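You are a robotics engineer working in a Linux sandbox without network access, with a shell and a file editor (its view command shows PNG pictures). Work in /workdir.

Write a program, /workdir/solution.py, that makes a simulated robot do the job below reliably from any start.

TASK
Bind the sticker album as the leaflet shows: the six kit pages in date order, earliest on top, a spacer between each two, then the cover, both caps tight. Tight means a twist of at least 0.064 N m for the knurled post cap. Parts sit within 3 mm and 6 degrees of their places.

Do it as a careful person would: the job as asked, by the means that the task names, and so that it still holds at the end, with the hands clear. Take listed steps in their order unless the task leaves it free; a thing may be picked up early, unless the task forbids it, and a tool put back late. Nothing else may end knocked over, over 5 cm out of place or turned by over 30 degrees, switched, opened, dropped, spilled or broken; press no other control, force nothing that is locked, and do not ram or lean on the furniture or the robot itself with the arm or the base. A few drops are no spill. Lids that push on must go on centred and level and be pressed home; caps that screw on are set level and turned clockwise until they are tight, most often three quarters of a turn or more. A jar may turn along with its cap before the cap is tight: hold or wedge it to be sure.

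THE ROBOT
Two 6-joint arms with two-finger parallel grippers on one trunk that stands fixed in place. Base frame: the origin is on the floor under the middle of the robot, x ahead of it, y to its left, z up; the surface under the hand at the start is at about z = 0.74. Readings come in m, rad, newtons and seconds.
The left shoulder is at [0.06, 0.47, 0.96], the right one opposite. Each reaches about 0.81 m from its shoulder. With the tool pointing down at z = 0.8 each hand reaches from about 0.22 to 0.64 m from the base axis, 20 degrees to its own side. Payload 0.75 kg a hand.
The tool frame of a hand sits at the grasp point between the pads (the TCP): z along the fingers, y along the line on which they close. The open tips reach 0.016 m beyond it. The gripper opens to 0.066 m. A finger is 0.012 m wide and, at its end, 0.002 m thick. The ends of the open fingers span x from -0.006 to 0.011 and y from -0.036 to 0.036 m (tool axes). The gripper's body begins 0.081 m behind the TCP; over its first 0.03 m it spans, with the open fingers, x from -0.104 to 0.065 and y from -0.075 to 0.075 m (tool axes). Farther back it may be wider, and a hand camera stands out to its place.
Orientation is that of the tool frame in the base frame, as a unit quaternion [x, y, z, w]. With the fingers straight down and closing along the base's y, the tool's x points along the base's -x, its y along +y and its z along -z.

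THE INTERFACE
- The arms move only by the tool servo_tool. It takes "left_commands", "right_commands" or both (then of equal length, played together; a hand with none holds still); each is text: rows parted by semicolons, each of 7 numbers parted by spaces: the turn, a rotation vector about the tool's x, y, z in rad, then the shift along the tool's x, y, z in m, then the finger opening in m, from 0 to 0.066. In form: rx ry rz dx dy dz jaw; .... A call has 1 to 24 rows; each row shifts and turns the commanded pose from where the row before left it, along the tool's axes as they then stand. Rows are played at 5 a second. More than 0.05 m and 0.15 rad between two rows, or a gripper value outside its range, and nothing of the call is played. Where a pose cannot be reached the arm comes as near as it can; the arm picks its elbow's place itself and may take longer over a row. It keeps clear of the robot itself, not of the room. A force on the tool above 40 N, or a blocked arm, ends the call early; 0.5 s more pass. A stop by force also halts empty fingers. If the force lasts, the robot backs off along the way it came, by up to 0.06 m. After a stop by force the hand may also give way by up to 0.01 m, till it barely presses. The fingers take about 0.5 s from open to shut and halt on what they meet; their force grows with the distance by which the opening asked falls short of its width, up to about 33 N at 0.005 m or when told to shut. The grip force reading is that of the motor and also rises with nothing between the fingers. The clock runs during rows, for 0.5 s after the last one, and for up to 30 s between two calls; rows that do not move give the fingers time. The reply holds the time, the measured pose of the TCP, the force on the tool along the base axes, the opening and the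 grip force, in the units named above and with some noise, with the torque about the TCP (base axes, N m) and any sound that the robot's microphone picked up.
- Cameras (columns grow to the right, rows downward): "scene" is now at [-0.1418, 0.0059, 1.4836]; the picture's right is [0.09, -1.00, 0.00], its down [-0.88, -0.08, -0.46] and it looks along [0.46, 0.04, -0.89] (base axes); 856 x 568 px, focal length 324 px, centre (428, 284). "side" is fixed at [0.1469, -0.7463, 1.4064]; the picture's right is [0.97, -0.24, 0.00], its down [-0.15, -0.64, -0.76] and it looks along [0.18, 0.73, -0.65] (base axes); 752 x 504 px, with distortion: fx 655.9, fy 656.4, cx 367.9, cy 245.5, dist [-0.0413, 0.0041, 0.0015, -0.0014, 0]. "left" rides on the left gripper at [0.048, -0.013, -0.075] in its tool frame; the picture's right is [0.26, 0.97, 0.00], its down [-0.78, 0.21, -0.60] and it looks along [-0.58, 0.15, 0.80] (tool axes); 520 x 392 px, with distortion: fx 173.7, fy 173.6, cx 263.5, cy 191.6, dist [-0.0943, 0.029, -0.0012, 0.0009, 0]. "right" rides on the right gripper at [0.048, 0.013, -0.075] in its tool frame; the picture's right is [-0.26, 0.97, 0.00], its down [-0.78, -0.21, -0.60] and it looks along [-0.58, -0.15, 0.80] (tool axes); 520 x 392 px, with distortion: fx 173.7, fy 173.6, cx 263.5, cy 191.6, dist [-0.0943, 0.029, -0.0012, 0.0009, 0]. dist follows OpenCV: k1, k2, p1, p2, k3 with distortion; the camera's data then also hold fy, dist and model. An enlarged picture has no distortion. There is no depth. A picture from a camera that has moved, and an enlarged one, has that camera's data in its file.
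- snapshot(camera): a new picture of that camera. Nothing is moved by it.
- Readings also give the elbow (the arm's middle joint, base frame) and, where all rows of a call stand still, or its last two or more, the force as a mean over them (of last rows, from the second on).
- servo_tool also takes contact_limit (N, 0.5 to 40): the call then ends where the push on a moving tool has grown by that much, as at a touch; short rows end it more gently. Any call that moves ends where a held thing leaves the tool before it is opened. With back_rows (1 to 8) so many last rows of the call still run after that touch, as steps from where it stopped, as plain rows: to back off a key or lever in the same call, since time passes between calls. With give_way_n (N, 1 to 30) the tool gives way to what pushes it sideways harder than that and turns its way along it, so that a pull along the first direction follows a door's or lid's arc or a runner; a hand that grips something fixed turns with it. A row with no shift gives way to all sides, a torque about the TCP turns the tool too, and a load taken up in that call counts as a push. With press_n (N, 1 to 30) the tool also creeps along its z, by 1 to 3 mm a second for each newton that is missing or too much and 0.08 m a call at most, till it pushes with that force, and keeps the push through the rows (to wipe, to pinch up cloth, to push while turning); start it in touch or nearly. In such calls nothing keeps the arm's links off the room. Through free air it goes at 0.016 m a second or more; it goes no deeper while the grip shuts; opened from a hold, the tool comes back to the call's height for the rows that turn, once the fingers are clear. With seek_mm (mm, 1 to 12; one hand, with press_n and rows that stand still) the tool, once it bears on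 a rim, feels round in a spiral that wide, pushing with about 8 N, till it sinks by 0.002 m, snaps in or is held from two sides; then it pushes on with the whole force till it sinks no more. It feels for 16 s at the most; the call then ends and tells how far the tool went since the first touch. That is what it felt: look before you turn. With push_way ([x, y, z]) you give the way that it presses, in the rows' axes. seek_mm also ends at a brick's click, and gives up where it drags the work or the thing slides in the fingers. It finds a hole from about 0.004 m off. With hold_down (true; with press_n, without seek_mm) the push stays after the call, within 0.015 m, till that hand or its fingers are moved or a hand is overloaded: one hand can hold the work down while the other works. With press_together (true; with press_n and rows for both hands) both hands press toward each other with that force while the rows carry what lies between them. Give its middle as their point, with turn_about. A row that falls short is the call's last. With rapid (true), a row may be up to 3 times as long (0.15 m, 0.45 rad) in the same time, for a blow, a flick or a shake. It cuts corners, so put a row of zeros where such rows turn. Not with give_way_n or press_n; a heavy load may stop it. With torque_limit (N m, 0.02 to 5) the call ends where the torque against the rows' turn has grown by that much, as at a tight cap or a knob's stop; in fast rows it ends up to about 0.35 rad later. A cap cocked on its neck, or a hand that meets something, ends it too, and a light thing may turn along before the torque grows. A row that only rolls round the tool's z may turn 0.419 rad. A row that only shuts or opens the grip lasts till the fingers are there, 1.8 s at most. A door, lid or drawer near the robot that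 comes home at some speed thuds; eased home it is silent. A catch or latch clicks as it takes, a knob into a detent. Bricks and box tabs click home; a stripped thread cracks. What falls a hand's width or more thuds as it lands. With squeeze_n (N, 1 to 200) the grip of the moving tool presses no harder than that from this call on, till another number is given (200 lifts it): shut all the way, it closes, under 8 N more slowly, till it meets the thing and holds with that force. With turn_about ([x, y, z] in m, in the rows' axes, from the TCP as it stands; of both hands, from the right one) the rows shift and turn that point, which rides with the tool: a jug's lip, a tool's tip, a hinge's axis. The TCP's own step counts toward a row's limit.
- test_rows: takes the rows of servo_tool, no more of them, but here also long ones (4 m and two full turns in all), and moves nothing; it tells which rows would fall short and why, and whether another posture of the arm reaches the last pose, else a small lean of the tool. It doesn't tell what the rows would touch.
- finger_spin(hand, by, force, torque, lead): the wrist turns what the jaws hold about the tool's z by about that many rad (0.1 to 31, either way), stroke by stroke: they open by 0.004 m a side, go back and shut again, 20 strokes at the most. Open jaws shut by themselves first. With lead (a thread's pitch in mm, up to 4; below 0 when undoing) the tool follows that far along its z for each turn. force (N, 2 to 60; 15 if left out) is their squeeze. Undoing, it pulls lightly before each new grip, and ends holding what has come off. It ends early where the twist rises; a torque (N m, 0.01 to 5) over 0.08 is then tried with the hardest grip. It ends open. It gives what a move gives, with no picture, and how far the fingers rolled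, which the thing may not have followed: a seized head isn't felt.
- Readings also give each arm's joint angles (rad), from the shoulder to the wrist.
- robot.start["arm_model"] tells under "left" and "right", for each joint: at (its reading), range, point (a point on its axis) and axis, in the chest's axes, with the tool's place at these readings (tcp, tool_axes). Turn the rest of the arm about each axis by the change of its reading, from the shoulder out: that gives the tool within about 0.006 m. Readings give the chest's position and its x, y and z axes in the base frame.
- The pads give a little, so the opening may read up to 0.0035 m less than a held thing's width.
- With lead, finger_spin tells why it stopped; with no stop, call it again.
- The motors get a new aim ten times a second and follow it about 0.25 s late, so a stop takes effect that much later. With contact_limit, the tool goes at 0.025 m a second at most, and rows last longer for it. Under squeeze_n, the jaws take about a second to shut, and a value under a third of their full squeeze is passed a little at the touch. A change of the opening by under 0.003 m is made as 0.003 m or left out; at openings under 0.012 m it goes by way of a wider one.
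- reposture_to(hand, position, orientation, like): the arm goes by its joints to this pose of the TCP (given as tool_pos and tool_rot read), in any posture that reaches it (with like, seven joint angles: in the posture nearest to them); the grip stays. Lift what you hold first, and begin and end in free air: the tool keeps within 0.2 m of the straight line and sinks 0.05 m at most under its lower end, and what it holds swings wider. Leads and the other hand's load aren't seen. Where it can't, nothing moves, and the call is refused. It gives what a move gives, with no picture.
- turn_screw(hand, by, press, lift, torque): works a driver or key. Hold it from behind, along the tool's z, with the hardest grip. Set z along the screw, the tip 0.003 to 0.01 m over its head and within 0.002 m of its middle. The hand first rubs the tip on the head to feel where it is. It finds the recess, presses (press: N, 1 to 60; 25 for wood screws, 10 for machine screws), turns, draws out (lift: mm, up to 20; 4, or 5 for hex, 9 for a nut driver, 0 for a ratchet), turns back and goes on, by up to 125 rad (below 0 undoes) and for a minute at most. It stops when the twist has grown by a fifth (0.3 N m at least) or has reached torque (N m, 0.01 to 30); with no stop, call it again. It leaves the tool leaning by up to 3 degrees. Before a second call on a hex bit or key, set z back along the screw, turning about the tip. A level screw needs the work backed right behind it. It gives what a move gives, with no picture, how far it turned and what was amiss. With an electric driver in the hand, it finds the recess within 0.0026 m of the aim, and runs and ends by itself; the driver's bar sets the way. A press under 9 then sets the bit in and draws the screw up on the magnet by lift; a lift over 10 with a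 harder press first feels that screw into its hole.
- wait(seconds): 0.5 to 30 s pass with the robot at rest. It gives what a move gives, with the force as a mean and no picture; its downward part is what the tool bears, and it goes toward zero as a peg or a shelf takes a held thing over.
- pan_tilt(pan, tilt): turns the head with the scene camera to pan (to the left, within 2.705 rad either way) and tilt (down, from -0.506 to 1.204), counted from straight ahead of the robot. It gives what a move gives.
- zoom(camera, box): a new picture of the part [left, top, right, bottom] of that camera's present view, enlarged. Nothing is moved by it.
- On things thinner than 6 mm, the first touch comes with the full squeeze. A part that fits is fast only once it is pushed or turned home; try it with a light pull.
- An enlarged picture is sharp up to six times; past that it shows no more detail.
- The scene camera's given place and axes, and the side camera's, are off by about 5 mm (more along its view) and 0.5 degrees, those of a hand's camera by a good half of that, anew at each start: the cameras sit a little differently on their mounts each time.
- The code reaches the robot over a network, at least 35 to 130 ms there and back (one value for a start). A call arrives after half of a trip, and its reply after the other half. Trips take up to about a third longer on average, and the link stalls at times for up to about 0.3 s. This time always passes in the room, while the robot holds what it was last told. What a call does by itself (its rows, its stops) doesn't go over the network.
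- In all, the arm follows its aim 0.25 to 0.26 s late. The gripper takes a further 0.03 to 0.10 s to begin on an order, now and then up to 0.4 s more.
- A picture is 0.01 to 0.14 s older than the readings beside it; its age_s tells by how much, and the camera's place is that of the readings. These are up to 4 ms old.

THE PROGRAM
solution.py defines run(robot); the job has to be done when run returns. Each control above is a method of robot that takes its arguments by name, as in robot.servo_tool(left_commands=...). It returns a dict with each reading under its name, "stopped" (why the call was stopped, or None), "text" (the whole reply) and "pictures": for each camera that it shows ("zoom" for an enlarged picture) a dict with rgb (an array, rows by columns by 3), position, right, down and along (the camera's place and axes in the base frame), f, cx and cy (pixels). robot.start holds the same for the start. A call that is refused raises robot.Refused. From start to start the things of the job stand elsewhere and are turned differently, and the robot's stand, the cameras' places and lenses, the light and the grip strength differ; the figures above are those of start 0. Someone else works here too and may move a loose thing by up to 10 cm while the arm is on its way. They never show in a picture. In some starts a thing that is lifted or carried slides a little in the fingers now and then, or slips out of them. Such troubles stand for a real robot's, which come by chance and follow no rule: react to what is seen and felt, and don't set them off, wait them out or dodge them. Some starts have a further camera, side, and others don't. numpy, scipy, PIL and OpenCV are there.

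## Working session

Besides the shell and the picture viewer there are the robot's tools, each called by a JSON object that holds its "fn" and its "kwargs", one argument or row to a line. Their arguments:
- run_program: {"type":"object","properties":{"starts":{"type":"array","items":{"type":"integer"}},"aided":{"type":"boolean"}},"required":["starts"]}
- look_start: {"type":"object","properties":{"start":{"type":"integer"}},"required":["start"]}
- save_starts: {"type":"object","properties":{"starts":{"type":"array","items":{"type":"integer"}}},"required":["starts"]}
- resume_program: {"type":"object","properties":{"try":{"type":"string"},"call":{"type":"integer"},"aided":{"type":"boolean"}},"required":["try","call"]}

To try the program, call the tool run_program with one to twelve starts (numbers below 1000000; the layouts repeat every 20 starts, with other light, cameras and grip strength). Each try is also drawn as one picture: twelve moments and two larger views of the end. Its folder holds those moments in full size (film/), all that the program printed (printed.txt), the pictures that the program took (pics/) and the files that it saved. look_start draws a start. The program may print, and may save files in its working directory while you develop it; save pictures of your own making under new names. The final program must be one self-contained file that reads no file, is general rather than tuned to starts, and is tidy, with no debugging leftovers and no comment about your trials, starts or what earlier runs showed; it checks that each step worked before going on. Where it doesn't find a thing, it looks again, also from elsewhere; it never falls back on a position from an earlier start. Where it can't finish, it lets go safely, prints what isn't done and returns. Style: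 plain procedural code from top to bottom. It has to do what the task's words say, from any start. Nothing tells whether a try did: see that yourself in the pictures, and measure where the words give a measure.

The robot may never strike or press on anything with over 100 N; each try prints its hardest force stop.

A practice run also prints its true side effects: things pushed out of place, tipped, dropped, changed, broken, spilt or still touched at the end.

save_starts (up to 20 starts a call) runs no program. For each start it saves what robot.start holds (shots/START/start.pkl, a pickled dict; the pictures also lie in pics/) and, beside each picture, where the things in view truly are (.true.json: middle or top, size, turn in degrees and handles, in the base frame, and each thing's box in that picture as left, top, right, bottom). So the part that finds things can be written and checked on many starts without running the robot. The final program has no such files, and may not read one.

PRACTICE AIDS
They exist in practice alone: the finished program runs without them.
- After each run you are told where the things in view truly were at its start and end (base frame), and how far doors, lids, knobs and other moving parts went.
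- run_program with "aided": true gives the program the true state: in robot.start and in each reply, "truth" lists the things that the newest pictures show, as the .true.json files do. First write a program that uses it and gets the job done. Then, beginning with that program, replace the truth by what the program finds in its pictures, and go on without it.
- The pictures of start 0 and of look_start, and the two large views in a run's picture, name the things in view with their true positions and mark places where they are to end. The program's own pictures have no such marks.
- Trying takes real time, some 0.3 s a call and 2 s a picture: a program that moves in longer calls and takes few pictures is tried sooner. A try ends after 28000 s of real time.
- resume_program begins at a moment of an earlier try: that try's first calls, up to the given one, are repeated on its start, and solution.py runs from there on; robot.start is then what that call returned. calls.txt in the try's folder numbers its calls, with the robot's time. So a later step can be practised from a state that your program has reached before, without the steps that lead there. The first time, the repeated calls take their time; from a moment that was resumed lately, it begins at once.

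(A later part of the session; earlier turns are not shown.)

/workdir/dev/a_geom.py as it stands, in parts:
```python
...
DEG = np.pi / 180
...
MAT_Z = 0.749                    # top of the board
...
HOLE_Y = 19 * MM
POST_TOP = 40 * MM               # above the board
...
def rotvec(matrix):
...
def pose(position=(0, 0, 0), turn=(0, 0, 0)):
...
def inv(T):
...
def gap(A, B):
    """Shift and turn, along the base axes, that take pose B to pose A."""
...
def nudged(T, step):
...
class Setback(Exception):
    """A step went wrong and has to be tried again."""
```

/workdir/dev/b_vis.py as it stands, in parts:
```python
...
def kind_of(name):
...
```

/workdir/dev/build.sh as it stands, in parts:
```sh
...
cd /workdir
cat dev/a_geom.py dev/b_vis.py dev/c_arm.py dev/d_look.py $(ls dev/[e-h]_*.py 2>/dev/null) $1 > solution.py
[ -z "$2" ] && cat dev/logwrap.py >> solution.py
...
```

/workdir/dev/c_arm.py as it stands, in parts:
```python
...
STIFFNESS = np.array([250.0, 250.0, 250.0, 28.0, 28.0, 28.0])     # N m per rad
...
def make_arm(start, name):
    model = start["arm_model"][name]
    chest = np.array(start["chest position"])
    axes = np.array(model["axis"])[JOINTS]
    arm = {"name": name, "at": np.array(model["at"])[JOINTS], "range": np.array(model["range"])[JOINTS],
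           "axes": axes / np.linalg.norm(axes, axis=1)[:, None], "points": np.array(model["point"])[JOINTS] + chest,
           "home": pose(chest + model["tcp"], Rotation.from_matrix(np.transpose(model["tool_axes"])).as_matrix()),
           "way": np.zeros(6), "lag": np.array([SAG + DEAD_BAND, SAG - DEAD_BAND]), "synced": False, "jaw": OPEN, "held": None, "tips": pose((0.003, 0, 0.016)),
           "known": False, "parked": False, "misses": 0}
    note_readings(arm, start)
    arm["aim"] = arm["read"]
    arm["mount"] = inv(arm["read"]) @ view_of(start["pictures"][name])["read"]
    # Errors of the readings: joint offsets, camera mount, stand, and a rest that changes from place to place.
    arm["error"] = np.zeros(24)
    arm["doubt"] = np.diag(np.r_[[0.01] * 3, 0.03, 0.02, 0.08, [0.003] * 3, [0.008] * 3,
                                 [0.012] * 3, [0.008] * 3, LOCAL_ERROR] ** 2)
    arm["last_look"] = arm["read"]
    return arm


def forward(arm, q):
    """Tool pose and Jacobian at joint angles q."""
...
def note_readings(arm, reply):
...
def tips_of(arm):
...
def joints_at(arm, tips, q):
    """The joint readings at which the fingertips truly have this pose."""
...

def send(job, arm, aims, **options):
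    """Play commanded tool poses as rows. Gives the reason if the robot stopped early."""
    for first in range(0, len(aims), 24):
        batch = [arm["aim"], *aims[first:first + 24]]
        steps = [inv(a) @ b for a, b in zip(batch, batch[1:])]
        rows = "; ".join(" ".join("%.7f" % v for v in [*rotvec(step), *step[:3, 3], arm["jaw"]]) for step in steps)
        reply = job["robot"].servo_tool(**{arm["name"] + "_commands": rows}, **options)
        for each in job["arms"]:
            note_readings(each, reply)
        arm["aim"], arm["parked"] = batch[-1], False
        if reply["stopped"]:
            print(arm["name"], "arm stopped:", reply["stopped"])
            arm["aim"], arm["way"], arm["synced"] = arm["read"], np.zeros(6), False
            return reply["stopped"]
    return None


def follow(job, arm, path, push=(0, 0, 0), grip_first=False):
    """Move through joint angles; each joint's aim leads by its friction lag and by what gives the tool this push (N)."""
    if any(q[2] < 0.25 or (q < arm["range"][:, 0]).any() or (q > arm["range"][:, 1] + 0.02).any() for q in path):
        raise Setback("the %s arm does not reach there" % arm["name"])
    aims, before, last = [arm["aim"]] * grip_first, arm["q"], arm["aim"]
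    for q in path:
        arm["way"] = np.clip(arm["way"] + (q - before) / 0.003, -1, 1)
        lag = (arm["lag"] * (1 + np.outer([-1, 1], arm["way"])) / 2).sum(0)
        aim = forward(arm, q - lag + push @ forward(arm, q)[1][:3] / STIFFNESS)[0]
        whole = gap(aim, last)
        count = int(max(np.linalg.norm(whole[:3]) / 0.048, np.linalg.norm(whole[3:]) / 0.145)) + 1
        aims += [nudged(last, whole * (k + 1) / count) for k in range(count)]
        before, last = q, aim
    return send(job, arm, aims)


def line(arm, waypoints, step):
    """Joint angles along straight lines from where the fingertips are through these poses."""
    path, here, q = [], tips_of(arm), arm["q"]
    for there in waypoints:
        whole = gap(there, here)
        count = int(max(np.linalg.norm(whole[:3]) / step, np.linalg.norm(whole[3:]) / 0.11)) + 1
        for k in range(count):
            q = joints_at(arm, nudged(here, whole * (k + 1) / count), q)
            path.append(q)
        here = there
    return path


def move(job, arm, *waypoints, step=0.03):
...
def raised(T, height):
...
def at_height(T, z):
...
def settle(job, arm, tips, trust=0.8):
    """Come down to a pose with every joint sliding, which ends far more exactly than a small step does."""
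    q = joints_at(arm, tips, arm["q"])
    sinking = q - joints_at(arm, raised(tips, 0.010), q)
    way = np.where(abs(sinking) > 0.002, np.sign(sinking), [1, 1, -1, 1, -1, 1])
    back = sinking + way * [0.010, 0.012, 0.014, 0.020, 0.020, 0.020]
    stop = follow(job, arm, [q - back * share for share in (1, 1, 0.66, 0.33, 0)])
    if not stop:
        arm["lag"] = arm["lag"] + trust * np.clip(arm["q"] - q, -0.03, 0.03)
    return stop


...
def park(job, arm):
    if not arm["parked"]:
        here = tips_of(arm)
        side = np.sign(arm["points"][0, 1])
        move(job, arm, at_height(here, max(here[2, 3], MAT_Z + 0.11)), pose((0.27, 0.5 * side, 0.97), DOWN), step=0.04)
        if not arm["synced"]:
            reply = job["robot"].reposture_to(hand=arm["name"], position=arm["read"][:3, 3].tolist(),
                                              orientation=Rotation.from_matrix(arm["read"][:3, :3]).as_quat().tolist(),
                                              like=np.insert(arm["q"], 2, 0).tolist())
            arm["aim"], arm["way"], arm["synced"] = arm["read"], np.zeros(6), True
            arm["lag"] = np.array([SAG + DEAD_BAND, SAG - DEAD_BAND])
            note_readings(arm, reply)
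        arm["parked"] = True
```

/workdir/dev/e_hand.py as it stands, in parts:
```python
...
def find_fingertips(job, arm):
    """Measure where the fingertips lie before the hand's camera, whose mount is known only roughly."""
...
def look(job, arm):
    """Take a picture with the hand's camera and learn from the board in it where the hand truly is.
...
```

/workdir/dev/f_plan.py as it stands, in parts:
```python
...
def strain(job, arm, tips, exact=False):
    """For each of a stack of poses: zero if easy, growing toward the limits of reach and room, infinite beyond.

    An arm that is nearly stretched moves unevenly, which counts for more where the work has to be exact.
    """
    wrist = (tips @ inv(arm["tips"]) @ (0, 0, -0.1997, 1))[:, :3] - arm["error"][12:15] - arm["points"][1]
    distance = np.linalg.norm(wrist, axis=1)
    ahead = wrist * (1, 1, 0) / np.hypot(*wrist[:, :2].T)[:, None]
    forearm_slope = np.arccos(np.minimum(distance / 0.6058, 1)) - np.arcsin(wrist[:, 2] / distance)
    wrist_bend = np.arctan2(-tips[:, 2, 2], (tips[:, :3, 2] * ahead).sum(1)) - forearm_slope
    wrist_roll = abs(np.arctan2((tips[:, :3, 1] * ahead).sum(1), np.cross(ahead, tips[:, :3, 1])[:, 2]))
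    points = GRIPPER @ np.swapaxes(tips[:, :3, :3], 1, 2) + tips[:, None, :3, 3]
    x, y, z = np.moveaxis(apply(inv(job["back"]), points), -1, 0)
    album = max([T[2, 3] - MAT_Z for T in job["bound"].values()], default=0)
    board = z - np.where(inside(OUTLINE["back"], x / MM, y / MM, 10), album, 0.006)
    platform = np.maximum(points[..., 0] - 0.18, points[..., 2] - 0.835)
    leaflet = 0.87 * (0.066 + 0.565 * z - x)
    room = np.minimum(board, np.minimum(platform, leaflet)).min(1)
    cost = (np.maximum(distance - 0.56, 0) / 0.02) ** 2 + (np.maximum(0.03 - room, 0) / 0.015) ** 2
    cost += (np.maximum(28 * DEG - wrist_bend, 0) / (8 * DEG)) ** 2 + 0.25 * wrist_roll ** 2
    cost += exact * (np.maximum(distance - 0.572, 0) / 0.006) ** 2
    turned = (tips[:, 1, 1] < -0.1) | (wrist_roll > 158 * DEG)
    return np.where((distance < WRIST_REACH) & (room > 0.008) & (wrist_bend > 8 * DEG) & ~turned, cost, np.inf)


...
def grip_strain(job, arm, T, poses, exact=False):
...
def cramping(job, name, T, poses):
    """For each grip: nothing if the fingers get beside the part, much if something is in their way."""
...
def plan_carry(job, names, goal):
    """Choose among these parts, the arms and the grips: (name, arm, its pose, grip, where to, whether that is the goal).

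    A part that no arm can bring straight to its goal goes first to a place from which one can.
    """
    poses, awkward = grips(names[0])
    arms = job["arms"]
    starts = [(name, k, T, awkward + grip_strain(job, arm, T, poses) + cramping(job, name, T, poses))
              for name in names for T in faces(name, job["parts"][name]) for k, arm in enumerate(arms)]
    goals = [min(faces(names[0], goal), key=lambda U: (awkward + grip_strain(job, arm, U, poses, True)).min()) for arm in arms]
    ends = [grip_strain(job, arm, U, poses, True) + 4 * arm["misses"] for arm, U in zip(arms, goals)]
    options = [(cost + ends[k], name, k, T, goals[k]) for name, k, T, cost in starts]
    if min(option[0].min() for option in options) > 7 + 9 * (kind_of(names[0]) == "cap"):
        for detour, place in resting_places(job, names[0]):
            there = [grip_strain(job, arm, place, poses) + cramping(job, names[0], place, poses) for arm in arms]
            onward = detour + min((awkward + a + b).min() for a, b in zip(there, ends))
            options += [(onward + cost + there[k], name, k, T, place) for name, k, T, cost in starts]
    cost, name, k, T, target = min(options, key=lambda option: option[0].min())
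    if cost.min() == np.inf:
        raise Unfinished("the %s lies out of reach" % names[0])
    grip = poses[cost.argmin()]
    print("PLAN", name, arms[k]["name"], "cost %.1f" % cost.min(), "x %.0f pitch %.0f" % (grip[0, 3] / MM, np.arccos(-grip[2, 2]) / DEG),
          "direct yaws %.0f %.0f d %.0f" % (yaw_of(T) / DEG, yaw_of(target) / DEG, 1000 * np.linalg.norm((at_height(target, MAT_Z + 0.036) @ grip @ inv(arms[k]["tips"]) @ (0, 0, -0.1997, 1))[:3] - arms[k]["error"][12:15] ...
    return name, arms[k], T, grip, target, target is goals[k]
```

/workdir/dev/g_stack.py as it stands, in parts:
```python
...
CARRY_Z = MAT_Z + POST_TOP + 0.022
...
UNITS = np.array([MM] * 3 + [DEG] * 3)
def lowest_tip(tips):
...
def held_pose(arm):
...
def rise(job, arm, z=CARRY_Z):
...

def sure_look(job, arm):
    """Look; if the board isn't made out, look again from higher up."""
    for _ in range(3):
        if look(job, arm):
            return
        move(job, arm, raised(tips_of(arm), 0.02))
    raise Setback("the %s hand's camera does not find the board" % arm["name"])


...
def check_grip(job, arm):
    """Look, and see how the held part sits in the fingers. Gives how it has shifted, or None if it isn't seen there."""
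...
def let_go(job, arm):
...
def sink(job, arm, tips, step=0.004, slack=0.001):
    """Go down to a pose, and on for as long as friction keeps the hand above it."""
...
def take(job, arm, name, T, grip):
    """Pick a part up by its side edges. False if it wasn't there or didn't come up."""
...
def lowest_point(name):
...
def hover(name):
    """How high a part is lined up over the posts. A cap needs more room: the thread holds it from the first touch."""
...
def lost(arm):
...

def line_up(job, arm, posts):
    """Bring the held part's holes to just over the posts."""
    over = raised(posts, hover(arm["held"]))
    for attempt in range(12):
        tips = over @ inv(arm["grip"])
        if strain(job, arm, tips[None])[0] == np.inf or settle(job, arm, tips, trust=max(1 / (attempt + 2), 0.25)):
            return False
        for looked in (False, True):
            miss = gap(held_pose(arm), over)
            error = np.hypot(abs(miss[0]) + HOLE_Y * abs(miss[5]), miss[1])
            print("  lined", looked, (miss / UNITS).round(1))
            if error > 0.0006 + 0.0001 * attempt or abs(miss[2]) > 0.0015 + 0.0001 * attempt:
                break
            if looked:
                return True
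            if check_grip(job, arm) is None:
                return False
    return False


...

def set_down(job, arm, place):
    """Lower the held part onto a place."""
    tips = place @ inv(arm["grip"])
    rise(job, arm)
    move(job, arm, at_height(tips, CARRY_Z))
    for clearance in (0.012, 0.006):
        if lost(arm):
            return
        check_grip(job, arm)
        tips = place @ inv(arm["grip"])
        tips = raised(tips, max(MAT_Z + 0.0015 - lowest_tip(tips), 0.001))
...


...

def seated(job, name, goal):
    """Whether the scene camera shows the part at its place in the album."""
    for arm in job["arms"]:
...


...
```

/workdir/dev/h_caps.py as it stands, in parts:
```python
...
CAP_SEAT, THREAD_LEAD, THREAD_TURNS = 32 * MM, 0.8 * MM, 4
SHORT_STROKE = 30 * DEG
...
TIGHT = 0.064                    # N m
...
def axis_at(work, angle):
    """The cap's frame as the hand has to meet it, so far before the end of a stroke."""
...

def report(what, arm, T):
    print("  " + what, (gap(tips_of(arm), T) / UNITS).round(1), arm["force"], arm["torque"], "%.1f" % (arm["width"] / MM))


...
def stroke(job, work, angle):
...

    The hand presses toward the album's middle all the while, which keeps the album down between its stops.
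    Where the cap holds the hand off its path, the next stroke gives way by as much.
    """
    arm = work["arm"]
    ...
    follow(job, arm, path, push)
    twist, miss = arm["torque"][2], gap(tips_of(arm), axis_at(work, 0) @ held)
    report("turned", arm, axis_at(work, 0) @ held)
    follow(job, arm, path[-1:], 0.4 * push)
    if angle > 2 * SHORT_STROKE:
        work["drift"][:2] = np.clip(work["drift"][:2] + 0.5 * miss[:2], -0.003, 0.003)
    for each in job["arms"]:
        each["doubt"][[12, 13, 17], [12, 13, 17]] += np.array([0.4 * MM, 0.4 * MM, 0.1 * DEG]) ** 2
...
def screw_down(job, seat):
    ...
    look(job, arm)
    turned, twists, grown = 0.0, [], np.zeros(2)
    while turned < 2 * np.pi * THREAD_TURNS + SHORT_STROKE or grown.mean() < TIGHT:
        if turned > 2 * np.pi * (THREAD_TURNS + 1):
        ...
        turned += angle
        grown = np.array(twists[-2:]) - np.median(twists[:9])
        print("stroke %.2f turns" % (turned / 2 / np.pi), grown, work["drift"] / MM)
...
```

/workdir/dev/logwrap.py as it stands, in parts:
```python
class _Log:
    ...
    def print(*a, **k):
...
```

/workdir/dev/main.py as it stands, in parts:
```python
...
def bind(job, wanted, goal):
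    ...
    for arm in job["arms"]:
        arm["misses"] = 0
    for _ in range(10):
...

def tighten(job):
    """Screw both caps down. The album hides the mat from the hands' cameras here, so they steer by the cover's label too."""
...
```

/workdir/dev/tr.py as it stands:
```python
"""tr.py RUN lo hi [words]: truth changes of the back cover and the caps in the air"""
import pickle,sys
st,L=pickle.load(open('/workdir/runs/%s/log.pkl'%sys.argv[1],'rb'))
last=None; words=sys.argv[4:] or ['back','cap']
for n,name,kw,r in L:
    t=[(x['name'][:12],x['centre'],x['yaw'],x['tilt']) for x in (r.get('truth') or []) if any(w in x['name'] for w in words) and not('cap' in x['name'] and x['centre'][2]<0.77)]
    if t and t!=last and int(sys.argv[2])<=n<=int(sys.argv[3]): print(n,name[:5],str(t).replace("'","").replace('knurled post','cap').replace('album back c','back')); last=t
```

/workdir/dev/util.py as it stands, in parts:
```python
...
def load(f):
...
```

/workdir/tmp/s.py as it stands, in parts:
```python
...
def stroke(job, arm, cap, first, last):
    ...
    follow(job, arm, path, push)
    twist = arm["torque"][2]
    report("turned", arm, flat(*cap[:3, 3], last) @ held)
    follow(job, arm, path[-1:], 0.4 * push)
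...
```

{"fn": "run_program", "kwargs": {
  "starts": [18],
  "aided": true
}}

```text
start 18: the program ran to its end; ended at 161 s after 105 calls; force stops 0; side effects: none; picture: runs/024_start18/film.png
truly, at the start (base frame, m): green winter kit page middle [0.541, 0.3, 0.759], turned -90.0 degrees; spacer strip middle [0.39, 0.38, 0.758], turned -90.0 degrees; purple moon kit page middle [0.541, -0.14, 0.759], turned -90.0 degrees; spacer strip middle [0.39, 0.29, 0.758], turned -90.0 degrees; orange pumpkin kit page middle [0.541, 0.124, 0.759], turned -90.0 degrees; spacer strip middle [0.39, 0.2, 0.758], turned -90.0 degrees; brown acorn kit page middle [0.541, 0.388, 0.759], turned -90.0 degrees; spacer strip middle [0.39, -0.13, 0.758], turned -90.0 degrees; blue school kit page middle [0.541, -0.228, 0.759], turned -90.0 degrees; spacer strip middle [0.39, -0.22, 0.758], turned -90.0 degrees; red apple kit page middle [0.541, 0.212, 0.759], turned -90.0 degrees; album front cover middle [0.547, -0.052, 0.757], turned -90.0 degrees; knurled post cap middle [0.385, 0.071, 0.756], turned 90.0 degrees; knurled post cap middle [0.385, 0.001, 0.756], turned 90.0 degrees; album board middle [0.49, 0.08, 0.748], turned -90.0 degrees; album back cover middle [0.54, 0.036, 0.769], turned -90.0 degrees
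truly, at the end (base frame, m): green winter kit page middle [0.541, 0.3, 0.759], turned -90.0 degrees; spacer strip middle [0.39, 0.38, 0.758], turned -90.0 degrees; purple moon kit page middle [0.541, -0.14, 0.759], turned -90.0 degrees; spacer strip middle [0.39, 0.29, 0.758], turned -90.0 degrees; orange pumpkin kit page middle [0.541, 0.124, 0.759], turned -90.0 degrees; spacer strip middle [0.39, 0.2, 0.758], turned -90.0 degrees; brown acorn kit page middle [0.541, 0.388, 0.759], turned -90.0 degrees; spacer strip middle [0.39, -0.13, 0.758], turned -90.0 degrees; blue school kit page middle [0.541, -0.228, 0.759], turned -90.0 degrees; spacer strip middle [0.39, -0.22, 0.758], turned -90.0 degrees; red apple kit page middle [0.541, 0.212, 0.759], turned -90.0 degrees; album front cover middle [0.547, -0.052, 0.757], turned -90.0 degrees; knurled post cap middle [0.385, 0.071, 0.756], turned 90.0 degrees; knurled post cap middle [0.385, 0.001, 0.756], turned 90.0 degrees; album back cover middle [0.54, 0.036, 0.769], turned -90.0 degrees; album board middle [0.49, 0.08, 0.748], turned -90.0 degrees
5 !d 0.5734889492121531 [ 0.8  1.1  0.7 -0.8  0.9  1.2]
14 ! A q [ 0.1  9.9 -9.3  3.3  2.5 -0.3] sd [ 1.4  6.  14.7  6.   6.8  8.6] p [-0.2 -0.1 -3.7] sd [1.05, 0.93, 1.14] [-11. -10.   7.   1.  12. -14.  -5. -26. -38.]
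23 ! big q [ -0.1  18.6 -28.5  11.9  10.7 -13.2] sd [1.8 6.1 9.8 6.1 4.1 7.7] p [ 0.5 -0.9 -3.6] sd [0.84, 0.92, 2.13] [-17. -25. -34. -18. -19. -41. -28. -46. -28.]
41 ! repost q [ 0.4  8.7 -6.6  6.1  6.2 -1.9] sd [0.6 3.4 7.2 5.  4.9 6.5] p [-1.1  0.6 -4.4] sd [0.23, 0.24, 0.59] [ -6.   1.  -8. -21.   4.  -8.  -0. -14.  -7.]
50 ! zeros q [  0.5  10.1 -12.1   2.1   2.1  -0.9] sd [1.8 2.9 8.2 5.6 4.6 7.3] p [ 0.2 -0.8 -2.6] sd [1.04, 1.15, 1.31] [-17. -13. -29. -12.  -5.   2.  -6. -15. -15.]
59 ! opp q [ 1.2 14.  -7.   2.8  4.2 -1.9] sd [ 1.5  7.3 15.   5.4  5.6  8.1] p [-1.4  0.4 -7.5] sd [1.25, 1.05, 1.7] [  9. -24.  -6. -14. -28. -24.  11.   8.   5.]
68 ! slow q [ -0.   13.9 -20.6   4.3   6.4  -4.1] sd [1.1 4.3 9.4 3.9 5.4 6. ] p [ 0.8 -0.7 -2.3] sd [0.73, 0.91, 1.97] [-16.  -1. -13. -25. -16. -29. -26. -24. -35.]
77 ! elbow q [ -2.9  15.2 -23.5  12.8   7.5 -18. ] sd [ 1.3  6.4 11.8  4.6  5.   5.8] p [ 1.4  0.3 -3.1] sd [0.54, 0.81, 1.16] [-40. -25. -30. -16. -10. -42. -18. -25.  -6.]
78 !d 0.5406356082686548 [ 0.9  1.   0.9 -0.9  0.8  1.4]
87 ! A q [ -2.1   9.  -14.2  10.8   5.7 -13.8] sd [1.3 4.1 6.  4.1 5.6 5.5] p [ 1.1  0.2 -2. ] sd [0.76, 0.41, 1.48] [-26. -15. -16.  -9. -18. -15. -10. -16.  -3.]
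105 ! repost q [ 1.1  6.9 -4.2  5.3  4.1 -1.9] sd [0.5 2.2 4.5 2.9 3.8 2.1] p [-1.1  0.1 -3.7] sd [0.25, 0.19, 0.13] [ -1.  -9.  -0.   2.  -1.  -1.  -8.  -9. -11.]
```

```bash
cd /workdir; sed -n 22,30p runs/024_start18/calls.txt; python3 -c "
import pickle
st,L=pickle.load(open('runs/024_start18/log.pkl','rb'))
for n,name,kw,r in L[23:27]:
    print(n,name,r['time'],r['real']-L[n-2][3]['real']); 
print(L[24][3]['text'][:900])
"
```

```text
22 40.1 s servo_tool
23 41.9 s servo_tool
24 42.9 s servo_tool
25 43.8 s reposture_to
26 44.8 s servo_tool
27 45.6 s reposture_to
28 46.6 s servo_tool
29 47.4 s reposture_to
30 48.4 s servo_tool
24 servo_tool 42.9 1.0026438236236572
25 reposture_to 43.8 0.9798896312713623
26 servo_tool 44.8 1.0820236206054688
27 reposture_to 45.6 0.9741735458374023
time: 43.8
left_tool_pos: [0.607, 0.0361, 0.8233]
left_tool_rot: [0.001, 0.915, 0.003, 0.404]
left_contact_force: [-5.1, 5.3, 1.5]
left_torque: [0.09, 0.05, 0.06]
left_gripper_width: 0.066
left_grip_force: 0.1
left_joint angles: [0.827, 1.157, 0.0, 0.644, -0.787, 0.881, 1.201]
left_elbow: [0.262, 0.2499, 1.0261]
right_tool_pos: [0.2728, -0.499, 0.9889]
right_tool_rot: [-0.001, 1.0, 0.008, 0.012]
right_contact_force: [0.3, -0.4, -0.6]
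right_torque: [-0.03, -0.03, 0.03]
right_gripper_width: 0.066
right_grip_force: 0.0
right_joint angles: [-0.154, -0.469, 0.0, 2.262, 0.019, 1.328, -0.161]
right_elbow: [-0.021, -0.4569, 1.2549]
chest position: [0.0, -0.0001, 0.9601]
chest axes: [[1.0, 0.0, 0.0], [0.0, 1.0, 0.0], [0.0, 0.0, 1.0]]
head pan, tilt: [0.157, 0.946]
```

```bash
cd /workdir; grep -v "  look" runs/022_start18/debug.txt | cut -c1-150 | awk '$1>=335 && $1<=362'; python3 dev/an11.py 022_start18 left 345 356; python3 dev/tr.py 022_start18 340 360 back spacer | cut -c1-400 | tail -8
```

```text
 336   grip 0.87 [ 0.2 -0.  -0.1  0.1 -0.1  0.2]
 337   lined False [ 1.6 -1.2  3.  -0.4  0.1 -0.1]
 338   lined False [-0.5  0.4 -2.8  0.5  0.3  0.2]
 339   lined False [ 0.8 -0.6 -0.2  0.1  0.1  0.3]
 340   lined False [ 1.6 -1.7  1.7 -0.1 -0.3  0. ]
 341   lined False [-1.   0.6 -2.1  0.2  0.2  0.1]
 342   lined False [-0.5 -0.  -1.   0.2  0.4  0.1]
 344   grip 0.91 [  0.2  -0.    2.8  -0.3 -17.2  -0.4]
 344   lined True [ -0.3   0.3   1.8   0.1 -16.8  -0.3]
 347   grip 0.87 [ 0.4  0.  -0.1 -0.1 -0.3 -0.2]
 347 TAP spacer 0 0 0.0045 [  1.   -1.7  40.1  -0.4 -17.5  -0.3] [  0.9  -1.3  40.   -0.4 -17.8  -0.5] [-5.1  3.7  4.6]
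 350   grip 0.91 [ -0.6   0.    2.1  -0.1 -13.3   0. ]
 350 TAP spacer 0 0 0.0065 [  1.2  -2.9  37.7  -0.5 -18.3  -1.1] [  0.4  -2.5  39.9  -0.3 -31.7  -1.1] [-3.7  4.5  5.4]
 353 left arm stopped: stopped in row 4 (left hand): the arm was blocked (hand on something outside); the commanded pose is now the measured one
 355   grip 0.96 [  2.3  -0.2   4.3  -1.  -24.5  -0.4]
 358   grip 0.98 [ 0.1 -0.  -0.1  0.1 -0.3  0.1]
 360   sunk [ 0.7 -2.3  0.2 -0.2 -0.  -0. ] extra 0.0 [-4.   6.5  0.8]
345  4 | dcmd    0   25  -24    8    6   -5 | dq    2   10   -2  -19  -14   23 | q-cmd    2    2   11   -4    1    6 | ik-q  -1  -0  -0   1   1  -1 | p-cmd  -1.9   1.9  -5.4 
348  4 | dcmd    1    1   11  -18  -11   18 | dq    2    0   11  -17  -14   14 | q-cmd    2    1   11   -3   -2    2 | ik-q  -1  -1   4  -3  -3   1 | p-cmd  -2.2   1.1  -5.4 
351  8 | dcmd -112   30 -304  665  486 -532 | dq -112   44 -341  670  509 -536 | q-cmd    2   15  -25    2   21   -1 | ik-q  -0   2  -4   0   3  -1 | p-cmd  -1.7  -0.1  -2.0 
352  1 | dcmd    1    6  -57   -2   51  -10 | dq    0  -11  -73    3   56  -12 | q-cmd    1   -2  -41    7   27   -3 | ik-q  -1  -2   7   1  -3   1 | p-cmd   0.5  -2.3  13.4 
353  9 | dcmd  419 -512  946 -135 -325  554 | dq   47  -96  396  -43 -181  120 | q-cmd -371  414 -591   99  171 -437 | ik-q   1   0  -1  -1   2  -1 | p-cmd 197.0  71.6 -64.7 stopped in row 4 (left hand): 
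356  9 | dcmd  229 -132  264  325  100  107 | dq  222 -134  269  323   97   96 | q-cmd   -8   -2    6   -1   -5  -10 | ik-q  -1  -1   2  -1  -1  -0 | p-cmd   3.8   3.4  -0.6 
346 snaps [(spacer strip, [0.39, 0.38, 0.758], -90.0, 0), (spacer strip, [0.619, 0.035, 0.791], -90.0, 17), (spacer strip, [0.39, 0.2, 0.758], -90.0, 0), (spacer strip, [0.619, 0.036, 0.759], -91.0, 0), (spacer strip, [0.619, 0.037, 0.755], -90.0, 0), (back, [0.54, 0.036, 0.769], -90.0, 0)]
348 servo [(spacer strip, [0.39, 0.38, 0.758], -90.0, 0), (spacer strip, [0.618, 0.033, 0.79], -91.0, 31), (spacer strip, [0.39, 0.2, 0.758], -90.0, 0), (spacer strip, [0.62, 0.035, 0.759], -91.0, 0), (spacer strip, [0.619, 0.036, 0.755], -91.0, 0), (back, [0.54, 0.036, 0.769], -90.0, 0)]
351 servo [(spacer strip, [0.39, 0.38, 0.758], -90.0, 0), (spacer strip, [0.578, 0.068, 0.804], -90.0, 24), (spacer strip, [0.39, 0.2, 0.758], -90.0, 0), (spacer strip, [0.62, 0.035, 0.759], -91.0, 0), (spacer strip, [0.619, 0.036, 0.755], -91.0, 0), (back, [0.54, 0.036, 0.769], -90.0, 0)]
352 servo [(spacer strip, [0.39, 0.38, 0.758], -90.0, 0), (spacer strip, [0.58, 0.066, 0.833], -90.0, 25), (spacer strip, [0.39, 0.2, 0.758], -90.0, 0), (spacer strip, [0.62, 0.035, 0.759], -91.0, 0), (spacer strip, [0.619, 0.036, 0.755], -91.0, 0), (back, [0.54, 0.036, 0.769], -90.0, 0)]
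353 servo [(spacer strip, [0.39, 0.38, 0.758], -90.0, 0), (spacer strip, [0.54, 0.071, 0.77], -88.0, 21), (spacer strip, [0.39, 0.2, 0.758], -90.0, 0), (spacer strip, [0.619, 0.036, 0.759], -90.0, 0), (spacer strip, [0.618, 0.036, 0.755], -90.0, 0), (back, [0.54, 0.036, 0.769], -90.0, 0)]
356 servo [(spacer strip, [0.39, 0.38, 0.758], -90.0, 0), (spacer strip, [0.345, 0.006, 0.763], -90.0, 0), (spacer strip, [0.39, 0.2, 0.758], -90.0, 0), (spacer strip, [0.618, 0.036, 0.759], -90.0, 0), (spacer strip, [0.618, 0.036, 0.755], -89.0, 0), (back, [0.54, 0.036, 0.769], -90.0, 0)]
359 servo [(spacer strip, [0.39, 0.38, 0.758], -90.0, 0), (spacer strip, [0.341, 0.003, 0.757], -90.0, 1), (spacer strip, [0.39, 0.2, 0.758], -90.0, 0), (spacer strip, [0.618, 0.036, 0.759], -90.0, 0), (spacer strip, [0.618, 0.036, 0.755], -89.0, 0), (back, [0.54, 0.036, 0.769], -90.0, 0)]
360 servo [(spacer strip, [0.39, 0.38, 0.758], -90.0, 0), (spacer strip, [0.342, -0.002, 0.752], -90.0, 1), (spacer strip, [0.39, 0.2, 0.758], -90.0, 0), (spacer strip, [0.618, 0.036, 0.759], -90.0, 0), (spacer strip, [0.618, 0.036, 0.755], -89.0, 0), (back, [0.54, 0.036, 0.769], -90.0, 0)]
```

```bash
cd /workdir; python3 -c "
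import pickle
st,L=pickle.load(open('runs/022_start6/log.pkl','rb'))
t=0
for i,(n,name,kw,r) in enumerate(L):
    if 'time' in r:
        if 440<n<452 or 508<n<535: print(n,name,'%.1f'%(r['time']-t),'%.1f'%(r['real']-L[i-1][3]['real']),end=' | ')
        t=r['time']
"; nproc
```

```text
442 servo_tool 2.2 3.0 | 445 servo_tool 1.9 4.1 | 446 servo_tool 1.2 1.2 | 447 servo_tool 3.4 3.6 | 449 servo_tool 4.1 4.1 | 451 servo_tool 1.8 1.9 | 511 servo_tool 3.9 3.9 | 513 servo_tool 1.8 1.8 | 515 servo_tool 1.7 1.6 | 517 servo_tool 4.2 4.2 | 519 servo_tool 4.1 6.2 | 520 servo_tool 1.0 6.4 | 521 servo_tool 4.0 35.3 | 522 servo_tool 0.9 7.5 | 523 servo_tool 4.2 9.9 | 525 servo_tool 1.6 5.9 | 526 servo_tool 4.0 36.8 | 527 servo_tool 0.8 8.3 | 528 servo_tool 4.4 10.0 | 529 servo_tool 1.0 5.1 | 530 servo_tool 4.0 35.3 | 531 servo_tool 0.8 7.2 | 532 servo_tool 4.3 10.0 | 534 servo_tool 1.1 4.9 | 2
```

```bash
cd /workdir
python3 - <<'EOF'
import re
p='dev/c_arm.py'; s=open(p).read()
a=s.index('def follow('); b=s.index('def line(')
s=s[:a]+'''def joint_aim(arm, q, before, push=(0, 0, 0)):
    """The aim that takes the joints from before to q: it leads by their friction lag and by what gives the tool this push (N)."""
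    arm["way"] = np.clip(arm["way"] + (q - before) / 0.003, -1, 1)
    lag = (arm["lag"] * (1 + np.outer([-1, 1], arm["way"])) / 2).sum(0)
    return q - lag + push @ forward(arm, q)[1][:3] / STIFFNESS


def follow(job, arm, path, push=(0, 0, 0), grip_first=False):
    """Move through joint angles."""
    if any(q[2] < 0.25 or (q < arm["range"][:, 0]).any() or (q > arm["range"][:, 1] + 0.02).any() for q in path):
        raise Setback("the %s arm does not reach there" % arm["name"])
    aims, last = [arm["aim"]] * grip_first, arm["aim"]
    for before, q in zip([arm["q"], *path], path):
        aim = forward(arm, joint_aim(arm, q, before, push))[0]
        whole = gap(aim, last)
        count = int(max(np.linalg.norm(whole[:3]) / 0.048, np.linalg.norm(whole[3:]) / 0.145)) + 1
        aims += [nudged(last, whole * (k + 1) / count) for k in range(count)]
        last = aim
    return send(job, arm, aims)


def step_to(job, arm, q):
    """Make a short move straight in the joints, which ends more exactly than rows do."""
    aim = joint_aim(arm, q, arm["q"])
    T = forward(arm, aim)[0]
    try:
        reply = job["robot"].reposture_to(hand=arm["name"], position=T[:3, 3].tolist(), like=np.insert(aim, 2, 0).tolist(),
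                                          orientation=Rotation.from_matrix(T[:3, :3]).as_quat().tolist())
    except job["robot"].Refused as why:
        print("! refused", why)
        return send(job, arm, [nudged(arm["aim"], gap(T, arm["aim"]) * share) for share in (0.33, 0.66, 1)])
    return note_move(job, arm, T, reply)


'''+s[b:]
a=s.index('def send('); b=s.index('def joint_aim(')
s=s[:a]+'''def note_move(job, arm, aim, reply):
    """Take in the reply to a move. Gives the reason if the robot stopped early."""
    for each in job["arms"]:
        note_readings(each, reply)
    arm["aim"], arm["parked"] = aim, False
    if reply["stopped"]:
        print(arm["name"], "arm stopped:", reply["stopped"])
        arm["aim"], arm["way"] = arm["read"], np.zeros(6)
    return reply["stopped"]


def send(job, arm, aims, **options):
    """Play commanded tool poses as rows. Gives the reason if the robot stopped early."""
    for first in range(0, len(aims), 24):
        batch = [arm["aim"], *aims[first:first + 24]]
        steps = [inv(a) @ b for a, b in zip(batch, batch[1:])]
        rows = "; ".join(" ".join("%.7f" % v for v in [*rotvec(step), *step[:3, 3], arm["jaw"]]) for step in steps)
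        stop = note_move(job, arm, batch[-1], job["robot"].servo_tool(**{arm["name"] + "_commands": rows}, **options))
        if stop:
            return stop
    return None


'''+s[b:]
s=s.replace('''    stop = follow(job, arm, [q - back * share for share in (1, 1, 0.66, 0.33, 0)])
''','''    stop = follow(job, arm, [q - back] * 2) or step_to(job, arm, q)
''')
a=s.index('        if not arm["synced"]:'); b=s.index('        arm["parked"] = True')
s=s[:a]+s[b:]
s=s.replace(''' "synced": False,''','')
open(p,'w').write(s)
EOF
sed -n '/^def park/,$p' dev/c_arm.py; grep -n synced dev/*.py | grep -v "^dev/exp" | head
```

```text
def park(job, arm):
    if not arm["parked"]:
        here = tips_of(arm)
        side = np.sign(arm["points"][0, 1])
        move(job, arm, at_height(here, max(here[2, 3], MAT_Z + 0.11)), pose((0.27, 0.5 * side, 0.97), DOWN), step=0.04)
        arm["parked"] = True

dev/an14.py:9:        arm=make_arm(st,name); rows=[]; synced=False
dev/an14.py:12:                arm['aim']=pose(kw['position'],Rotation.from_quat(kw['orientation']).as_matrix()); synced=True
dev/an14.py:18:                if synced:
```

```bash
cd /workdir; python3 - <<'EOF'
p='dev/main.py'; s=open(p).read()
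s=s.replace('''            park(job, arm)
            find_fingertips(job, arm)''','''            park(job, arm)
            step_to(job, arm, arm["q"])
            find_fingertips(job, arm)''')
s=s.replace('''        arm["misses"] = 0''','''        arm["misses"] = {"take": 0, "thread": 0}''')
open(p,'w').write(s)

p='dev/c_arm.py'; s=open(p).read()
s=s.replace(''', "misses": 0}''','}')
open(p,'w').write(s)

p='dev/f_plan.py'; s=open(p).read()
s=s.replace('''    cost += exact * (np.maximum(distance - 0.572, 0) / 0.006) ** 2
''','''    cost += (np.maximum(distance - (0.572 if exact else 0.584), 0) / (0.006 if exact else 0.003)) ** 2
''')
s=s.replace('''awkward + grip_strain(job, arm, T, poses) + cramping(job, name, T, poses))''','''awkward + grip_strain(job, arm, T, poses) + cramping(job, name, T, poses) + 8 * arm["misses"]["take"])''')
s=s.replace('''4 * arm["misses"] for''','''4 * arm["misses"]["thread"] for''')
open(p,'w').write(s)

p='dev/g_stack.py'; s=open(p).read()
a=s.index('def line_up('); b=s.index('def set_down(')
s=s[:a]+'''def bring(job, arm, T, trust):
    """Settle the held part at a pose. False if the hand was stopped, or would have no room as the part sits in the fingers."""
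    tips = T @ inv(arm["grip"])
    return strain(job, arm, tips[None])[0] < np.inf and not settle(job, arm, tips, trust)


def line_up(job, arm, posts):
    """Bring the held part's holes to just over the posts."""
    over = raised(posts, hover(arm["held"]))
    for attempt in range(12):
        if not bring(job, arm, over, max(1 / (attempt + 2), 0.25)):
            return False
        for looked in (False, True):
            miss = gap(held_pose(arm), over)
            error = np.hypot(abs(miss[0]) + HOLE_Y * abs(miss[5]), miss[1])
            print("  lined", looked, (miss / UNITS).round(1))
            if error > 0.0005 + 0.0001 * attempt or abs(miss[2]) > 0.0012 + 0.0001 * attempt or abs(miss[4]) > 3 * DEG:
                break
            if looked:
                return True
            if check_grip(job, arm) is None:
                return False
    return False


def lower(job, arm, T):
    """Bring the held part a few millimetres down toward T with no joint turning back, which friction would make inexact."""
    here, way = held_pose(arm), np.where(arm["way"] < 0, -1, 1)
    tool, J = forward(arm, arm["q"])
    J[:3] += np.cross(J[3:].T, here[:3, 3] - tool[:3, 3]).T
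    weight = np.array([1, 1, 0.5, 0.02, 0.02, 0.03])
    step = way * nnls(np.vstack([weight[:, None] * J * way, 0.01 * np.eye(6)]), np.r_[weight * gap(T, here), np.zeros(6)])[0]
    step_to(job, arm, arm["q"] + step)


def thread(job, arm, posts):
    """Bring the held part's holes down over the posts, tapping anew while a rim rests on a post's tip."""
    low, is_cap = lowest_point(arm["held"]), kind_of(arm["held"]) == "cap"
    over = at_height(posts, CARRY_Z + 0.004)
    if move(job, arm, at_height(held_pose(arm), over[2, 3]) @ inv(arm["grip"]), over @ inv(arm["grip"])):
        return False
    if check_grip(job, arm) is None:
        return False
    for tap in range(8):
        if not bring(job, arm, raised(posts, hover(arm["held"]) + 0.007), 0.8 if tap == 0 else 0.3):
            return False
        if (tap == 0 and check_grip(job, arm) is None) or not line_up(job, arm, posts):
            return False
        grip = arm["grip"]
        for depth, enough in ((0.0055, 0.002), (0.010, 0.0015)) if is_cap else ((0.0045, 0.0035), (0.0065, 0.0025)):
            lower(job, arm, raised(posts, POST_TOP - depth - low) @ inv(grip) @ arm["grip"])
            hand = gap(held_pose(arm), posts)
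            shift = None if lost(arm) else check_grip(job, arm)
            if shift is None:
                return False
            short = held_pose(arm)[2, 3] + low - posts[2, 3] - POST_TOP
            print("TAP", arm["held"], tap, depth, (hand / UNITS).round(1), (gap(held_pose(arm), posts) / UNITS).round(1), arm["force"])
            if short < -enough:
                return True
            if not is_cap and abs(shift[4]) > 1.5 * DEG and short > -0.0015:
                break
    return False


'''+s[b:]
a=s.index('def set_down('); b=s.index('def seated(')
s=s[:a]+'''def set_down(job, arm, place, grip):
    """Lower the held part onto a place. One that has swung far in the fingers is left to flatten as it lands."""
    def target():
        tips = place @ inv(arm["grip"])
        if strain(job, arm, tips[None])[0] == np.inf:
            tips = place @ grip
        return raised(tips, max(MAT_Z + 0.0015 - lowest_tip(tips), 0.001))

    rise(job, arm)
    move(job, arm, at_height(target(), CARRY_Z))
    for clearance in (0.012, 0.006):
        if lost(arm):
            return
        check_grip(job, arm)
        settle(job, arm, raised(target(), clearance))
    sink(job, arm, target(), slack=0.0015)


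def carry(job, names, goal):
    """Make one trip with one of these parts. Gives the arm if it let the part go on the posts."""
    name, arm, T, grip, target, direct = plan_carry(job, names, goal)
    try:
        if not take(job, arm, name, T, grip):
            return None
    except Setback:
        arm["misses"]["take"] += 1
        raise
    try:
        threaded = direct and thread(job, arm, at_height(target, MAT_Z))
    except Setback:
        threaded = False
    arm["misses"]["thread"] += direct and not threaded
    if not threaded and not lost(arm):
        set_down(job, arm, T if direct else target, grip)
    let_go(job, arm)
    return arm if threaded else None


'''+s[b:]
open(p,'w').write(s)

p='dev/h_caps.py'; s=open(p).read()
s=s.replace('''    Where the cap holds the hand off its path, the next stroke gives way by as much.
''','')
s=s.replace('''    twist, miss = arm["torque"][2], gap(tips_of(arm), axis_at(work, 0) @ held)
''','''    twist = arm["torque"][2]
''')
s=s.replace('''    if angle > 2 * SHORT_STROKE:
        work["drift"][:2] = np.clip(work["drift"][:2] + 0.5 * miss[:2], -0.003, 0.003)
''','')
s=s.replace('''    turned, twists, grown = 0.0, [], np.zeros(2)
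    while turned < 2 * np.pi * THREAD_TURNS + SHORT_STROKE or grown.mean() < TIGHT:''','''    turned, twists, grown, origin = 0.0, [], np.zeros(3), place_as_read(arm, start)
    while turned < 2 * np.pi * THREAD_TURNS + 2 * SHORT_STROKE or grown.mean() < TIGHT:''')
s=s.replace('''            look(job, arm)
        twists''','''            look(job, arm)
            work["drift"][:2] = np.clip(origin - place_as_read(arm, start), -0.002, 0.002)[:2]
        twists''')
s=s.replace('grown = np.array(twists[-2:])','grown = np.array(twists[-3:])')
s=s.replace('''def report(''','''def place_as_read(arm, tips):
    """Where the readings put the tool at a pose over the board; this follows the board if it slides."""
    return forward(arm, joints_at(arm, tips, arm["q"]))[0][:3, 3]


def report(''')
open(p,'w').write(s)
EOF
sed -e 's/^        tighten(job)$/        pass/' dev/main.py > tmp/m.py; dev/build.sh tmp/m.py; cat dev/plan_test.py | head -30; python3 dev/plan_test.py 18 14 2 2>&1 | cut -c1-100
```

```text
1579 solution.py
import sys,pickle,time,json; sys.path.insert(0,'dev')
import replay,util; G=replay.load_code('solution.py'); globals().update(G)
def make(k):
    st=pickle.load(open('shots/%d/start.pkl'%k,'rb')); t=json.load(open('shots/%d/pics/000_scene.true.json'%k))
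    t=t if isinstance(t,list) else t.get('things',t)
    bx,by=[x for x in t if 'board' in x['name']][0]['centre'][:2]
    W={n:flat(bx+.129,by+y,.757) for n,y in zip(['brown','green','red','orange','purple','blue','cover'],[.308,.22,.132,.044,-.22,-.308,-.132])}
    for i,y in enumerate([.3,.21,.12,-.21,-.3]): W['spacer %d'%i]=flat(bx-.1,by+y,.757)
    job=dict(arms=[make_arm(st,n) for n in('left','right')],board=flat(bx,by,.749),back=flat(bx+.129,by-.044,.749),bound={},risers=list(W.items()))
    for i,x in enumerate([x for x in t if 'cap' in x['name']]): W['cap %d'%i]=flat(*x['centre'][:2],.749)
    job['parts']=W; return job
if __name__=='__main__':
  for k in map(int,sys.argv[1:]):
    job=make(k); out=[]; G['print']=lambda *a: out.append(' '.join(str(x) for x in a[1:]).replace('array','').replace('direct','').replace('cost ','c').replace('pitch ','p').replace('spacer ','s').replace('left','L').replace('right','R'))
    def bind(job,wanted,goal):
        for _ in range(3):
            names=[n for n in job['parts'] if n.split()[0]==wanted]
            try: name,arm,T,grip,target,direct=plan_carry(job,names,goal)
            except Unfinished as e: out.append('!!!'+str(e)); return
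            if direct: del job['parts'][name]; job['bound'][name if name in PAGES else name+' b']=goal; return
            job['parts'][name]=target
    t=time.time(); [bind(job,*s) for s in G['steps'](job)]; print(k,job['board'][:2,3],'%.1fs'%(time.time()-t),' | '.join(out))
Traceback (most recent call last):
  File "/workdir/dev/plan_test.py", line 22, in <module>
    t=time.time(); [bind(job,*s) for s in G['steps'](job)]; print(k,job['board'][:2,3],'%.1fs'%(time
                    ~~~~^^^^^^^^
  File "/workdir/dev/plan_test.py", line 18, in bind
    try: name,arm,T,grip,target,direct=plan_carry(job,names,goal)
                                       ~~~~~~~~~~^^^^^^^^^^^^^^^^
  File "solution.py", line 1032, in plan_carry
    starts = [(name, k, T, awkward + grip_strain(job, arm, T, poses) + cramping(job, name, T, poses)
                                                                                                    
KeyError: 'misses'
```

```bash
cd /workdir; sed -i "s/    job\['parts'\]=W; return job/    for a in job['arms']: a['misses']={'take':0,'thread':0}\n    job['parts']=W; return job/" dev/plan_test.py; python3 dev/plan_test.py 18 14 2 2>&1
```

```text
18 [0.49 0.08] 15.4s green L c3.6 x -100 p24  yaws 0 0 d 573 | s4 R c34.8 x 0 p9 (([-0.055, -0.12 ,  0.   ]), 0) | s4 L c23.5 x -3 p48  yaws 0 0 d 589 | purple R c14.2 x -70 p12 (([-0.045, -0.13 ,  0.   ]), 0) | purple L c2.8 x -85 p30  yaws 0 0 d 570 | s3 R c34.0 x 0 p9 (([-0.055, -0.12 ,  0.   ]), 0) | s3 L c22.7 x -3 p48  yaws 0 0 d 589 | orange L c2.6 x -85 p30  yaws 0 0 d 570 | s1 L c33.6 x 0 p9 (([-0.135, -0.09 ,  0.   ]), 0) | s1 L c22.3 x -3 p48  yaws 0 0 d 589 | brown L c4.9 x -115 p21  yaws 0 0 d 571 | s0 L c33.2 x 0 p6 (([-0.135, -0.09 ,  0.   ]), 0) | s0 L c21.9 x -3 p48  yaws 0 0 d 589 | blue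 R c14.1 x -70 p9 (([-0.045, -0.13 ,  0.   ]), 0) | blue L c2.8 x -85 p30  yaws 0 0 d 570 | s2 L c32.9 x 0 p9 (([-0.135, -0.09 ,  0.   ]), 0) | s2 L c21.5 x -3 p48  yaws 0 0 d 589 | red L c2.9 x -100 p24  yaws 0 0 d 573 | cover R c16.3 x -80 p24 (([-0.043, -0.13 ,  0.   ]), 0) | cover L c3.1 x -95 p27  yaws 0 0 d 570 | cap 1 L c4.3 x 3 p39  yaws 0 -30 d 567 | cap 0 L c6.5 x 4 p45  yaws 15 -45 d 574
14 [0.44 0.03] 11.7s green L c5.8 x -115 p24  yaws 0 0 d 575 | s1 L c22.4 x 0 p9 (([-0.091,  0.03 ,  0.   ]), 0) | s1 R c11.1 x -3 p45  yaws 0 0 d 579 | purple R c1.7 x -85 p24  yaws 0 0 d 569 | s0 L c22.1 x 0 p6 (([-0.091,  0.03 ,  0.   ]), 0) | s0 R c10.6 x -3 p45  yaws 0 0 d 579 | orange L c3.6 x -100 p30  yaws 0 0 d 572 | s2 L c21.9 x 0 p9 (([-0.091,  0.03 ,  0.   ]), 0) | s2 R c10.5 x -3 p45  yaws 0 0 d 579 | brown L c9.1 x -115 p24  yaws 0 0 d 575 | s4 R c21.9 x 0 p9 (([-0.051, -0.17 ,  0.   ]), -20) | s4 R c10.4 x -3 p45  yaws -20 0 d 579 | blue R c2.3 x -100 p18  yaws 0 0 d 573 | s3 R c21.8 x 0 p9 (([-0.051, -0.17 ,  0.   ]), -20) | s3 R c10.3 x -3 p45  yaws -20 0 d 579 | red L c4.2 x -100 p30  yaws 0 0 d 572 | cover R c2.0 x -80 p24  yaws 0 0 d 572 | cap 1 L c3.7 x 3 p36  yaws -15 -45 d 569 | cap 0 R c2.7 x 3 p30  yaws 90 45 d 569
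2 [0.44 0.08] 7.8s green L c1.0 x -85 p18  yaws 0 0 d 565 | s2 L c14.9 x -3 p33  yaws 0 0 d 584 | purple R c8.0 x -115 p33  yaws 0 0 d 578 | s4 R c16.5 x 0 p9 (([-0.055, -0.17 ,  0.   ]), -20) | s4 L c4.9 x 0 p39  yaws -20 0 d 574 | orange L c1.0 x -85 p18  yaws 0 0 d 565 | s1 L c16.4 x 0 p6 (([-0.063, -0.06 ,  0.   ]), 0) | s1 L c5.0 x 0 p39  yaws 0 0 d 574 | brown L c1.2 x -85 p15  yaws 0 0 d 572 | s3 R c16.5 x 0 p9 (([-0.055, -0.17 ,  0.   ]), -20) | s3 L c4.8 x 0 p39  yaws -20 0 d 574 | blue R c12.6 x -70 p9 (([-0.045, -0.12 ,  0.   ]), 0) | blue L c1.2 x -85 p18  yaws 0 0 d 565 | s0 L c16.4 x 0 p3 (([-0.063, -0.06 ,  0.   ]), 0) | s0 L c5.0 x 0 p39  yaws 0 0 d 574 | red L c0.9 x -85 p18  yaws 0 0 d 565 | cover R c6.9 x -110 p39  yaws 0 0 d 572 | cap 1 L c2.2 x 2 p27  yaws -90 -45 d 565 | cap 0 L c3.4 x 3 p33  yaws 0 -45 d 570
```

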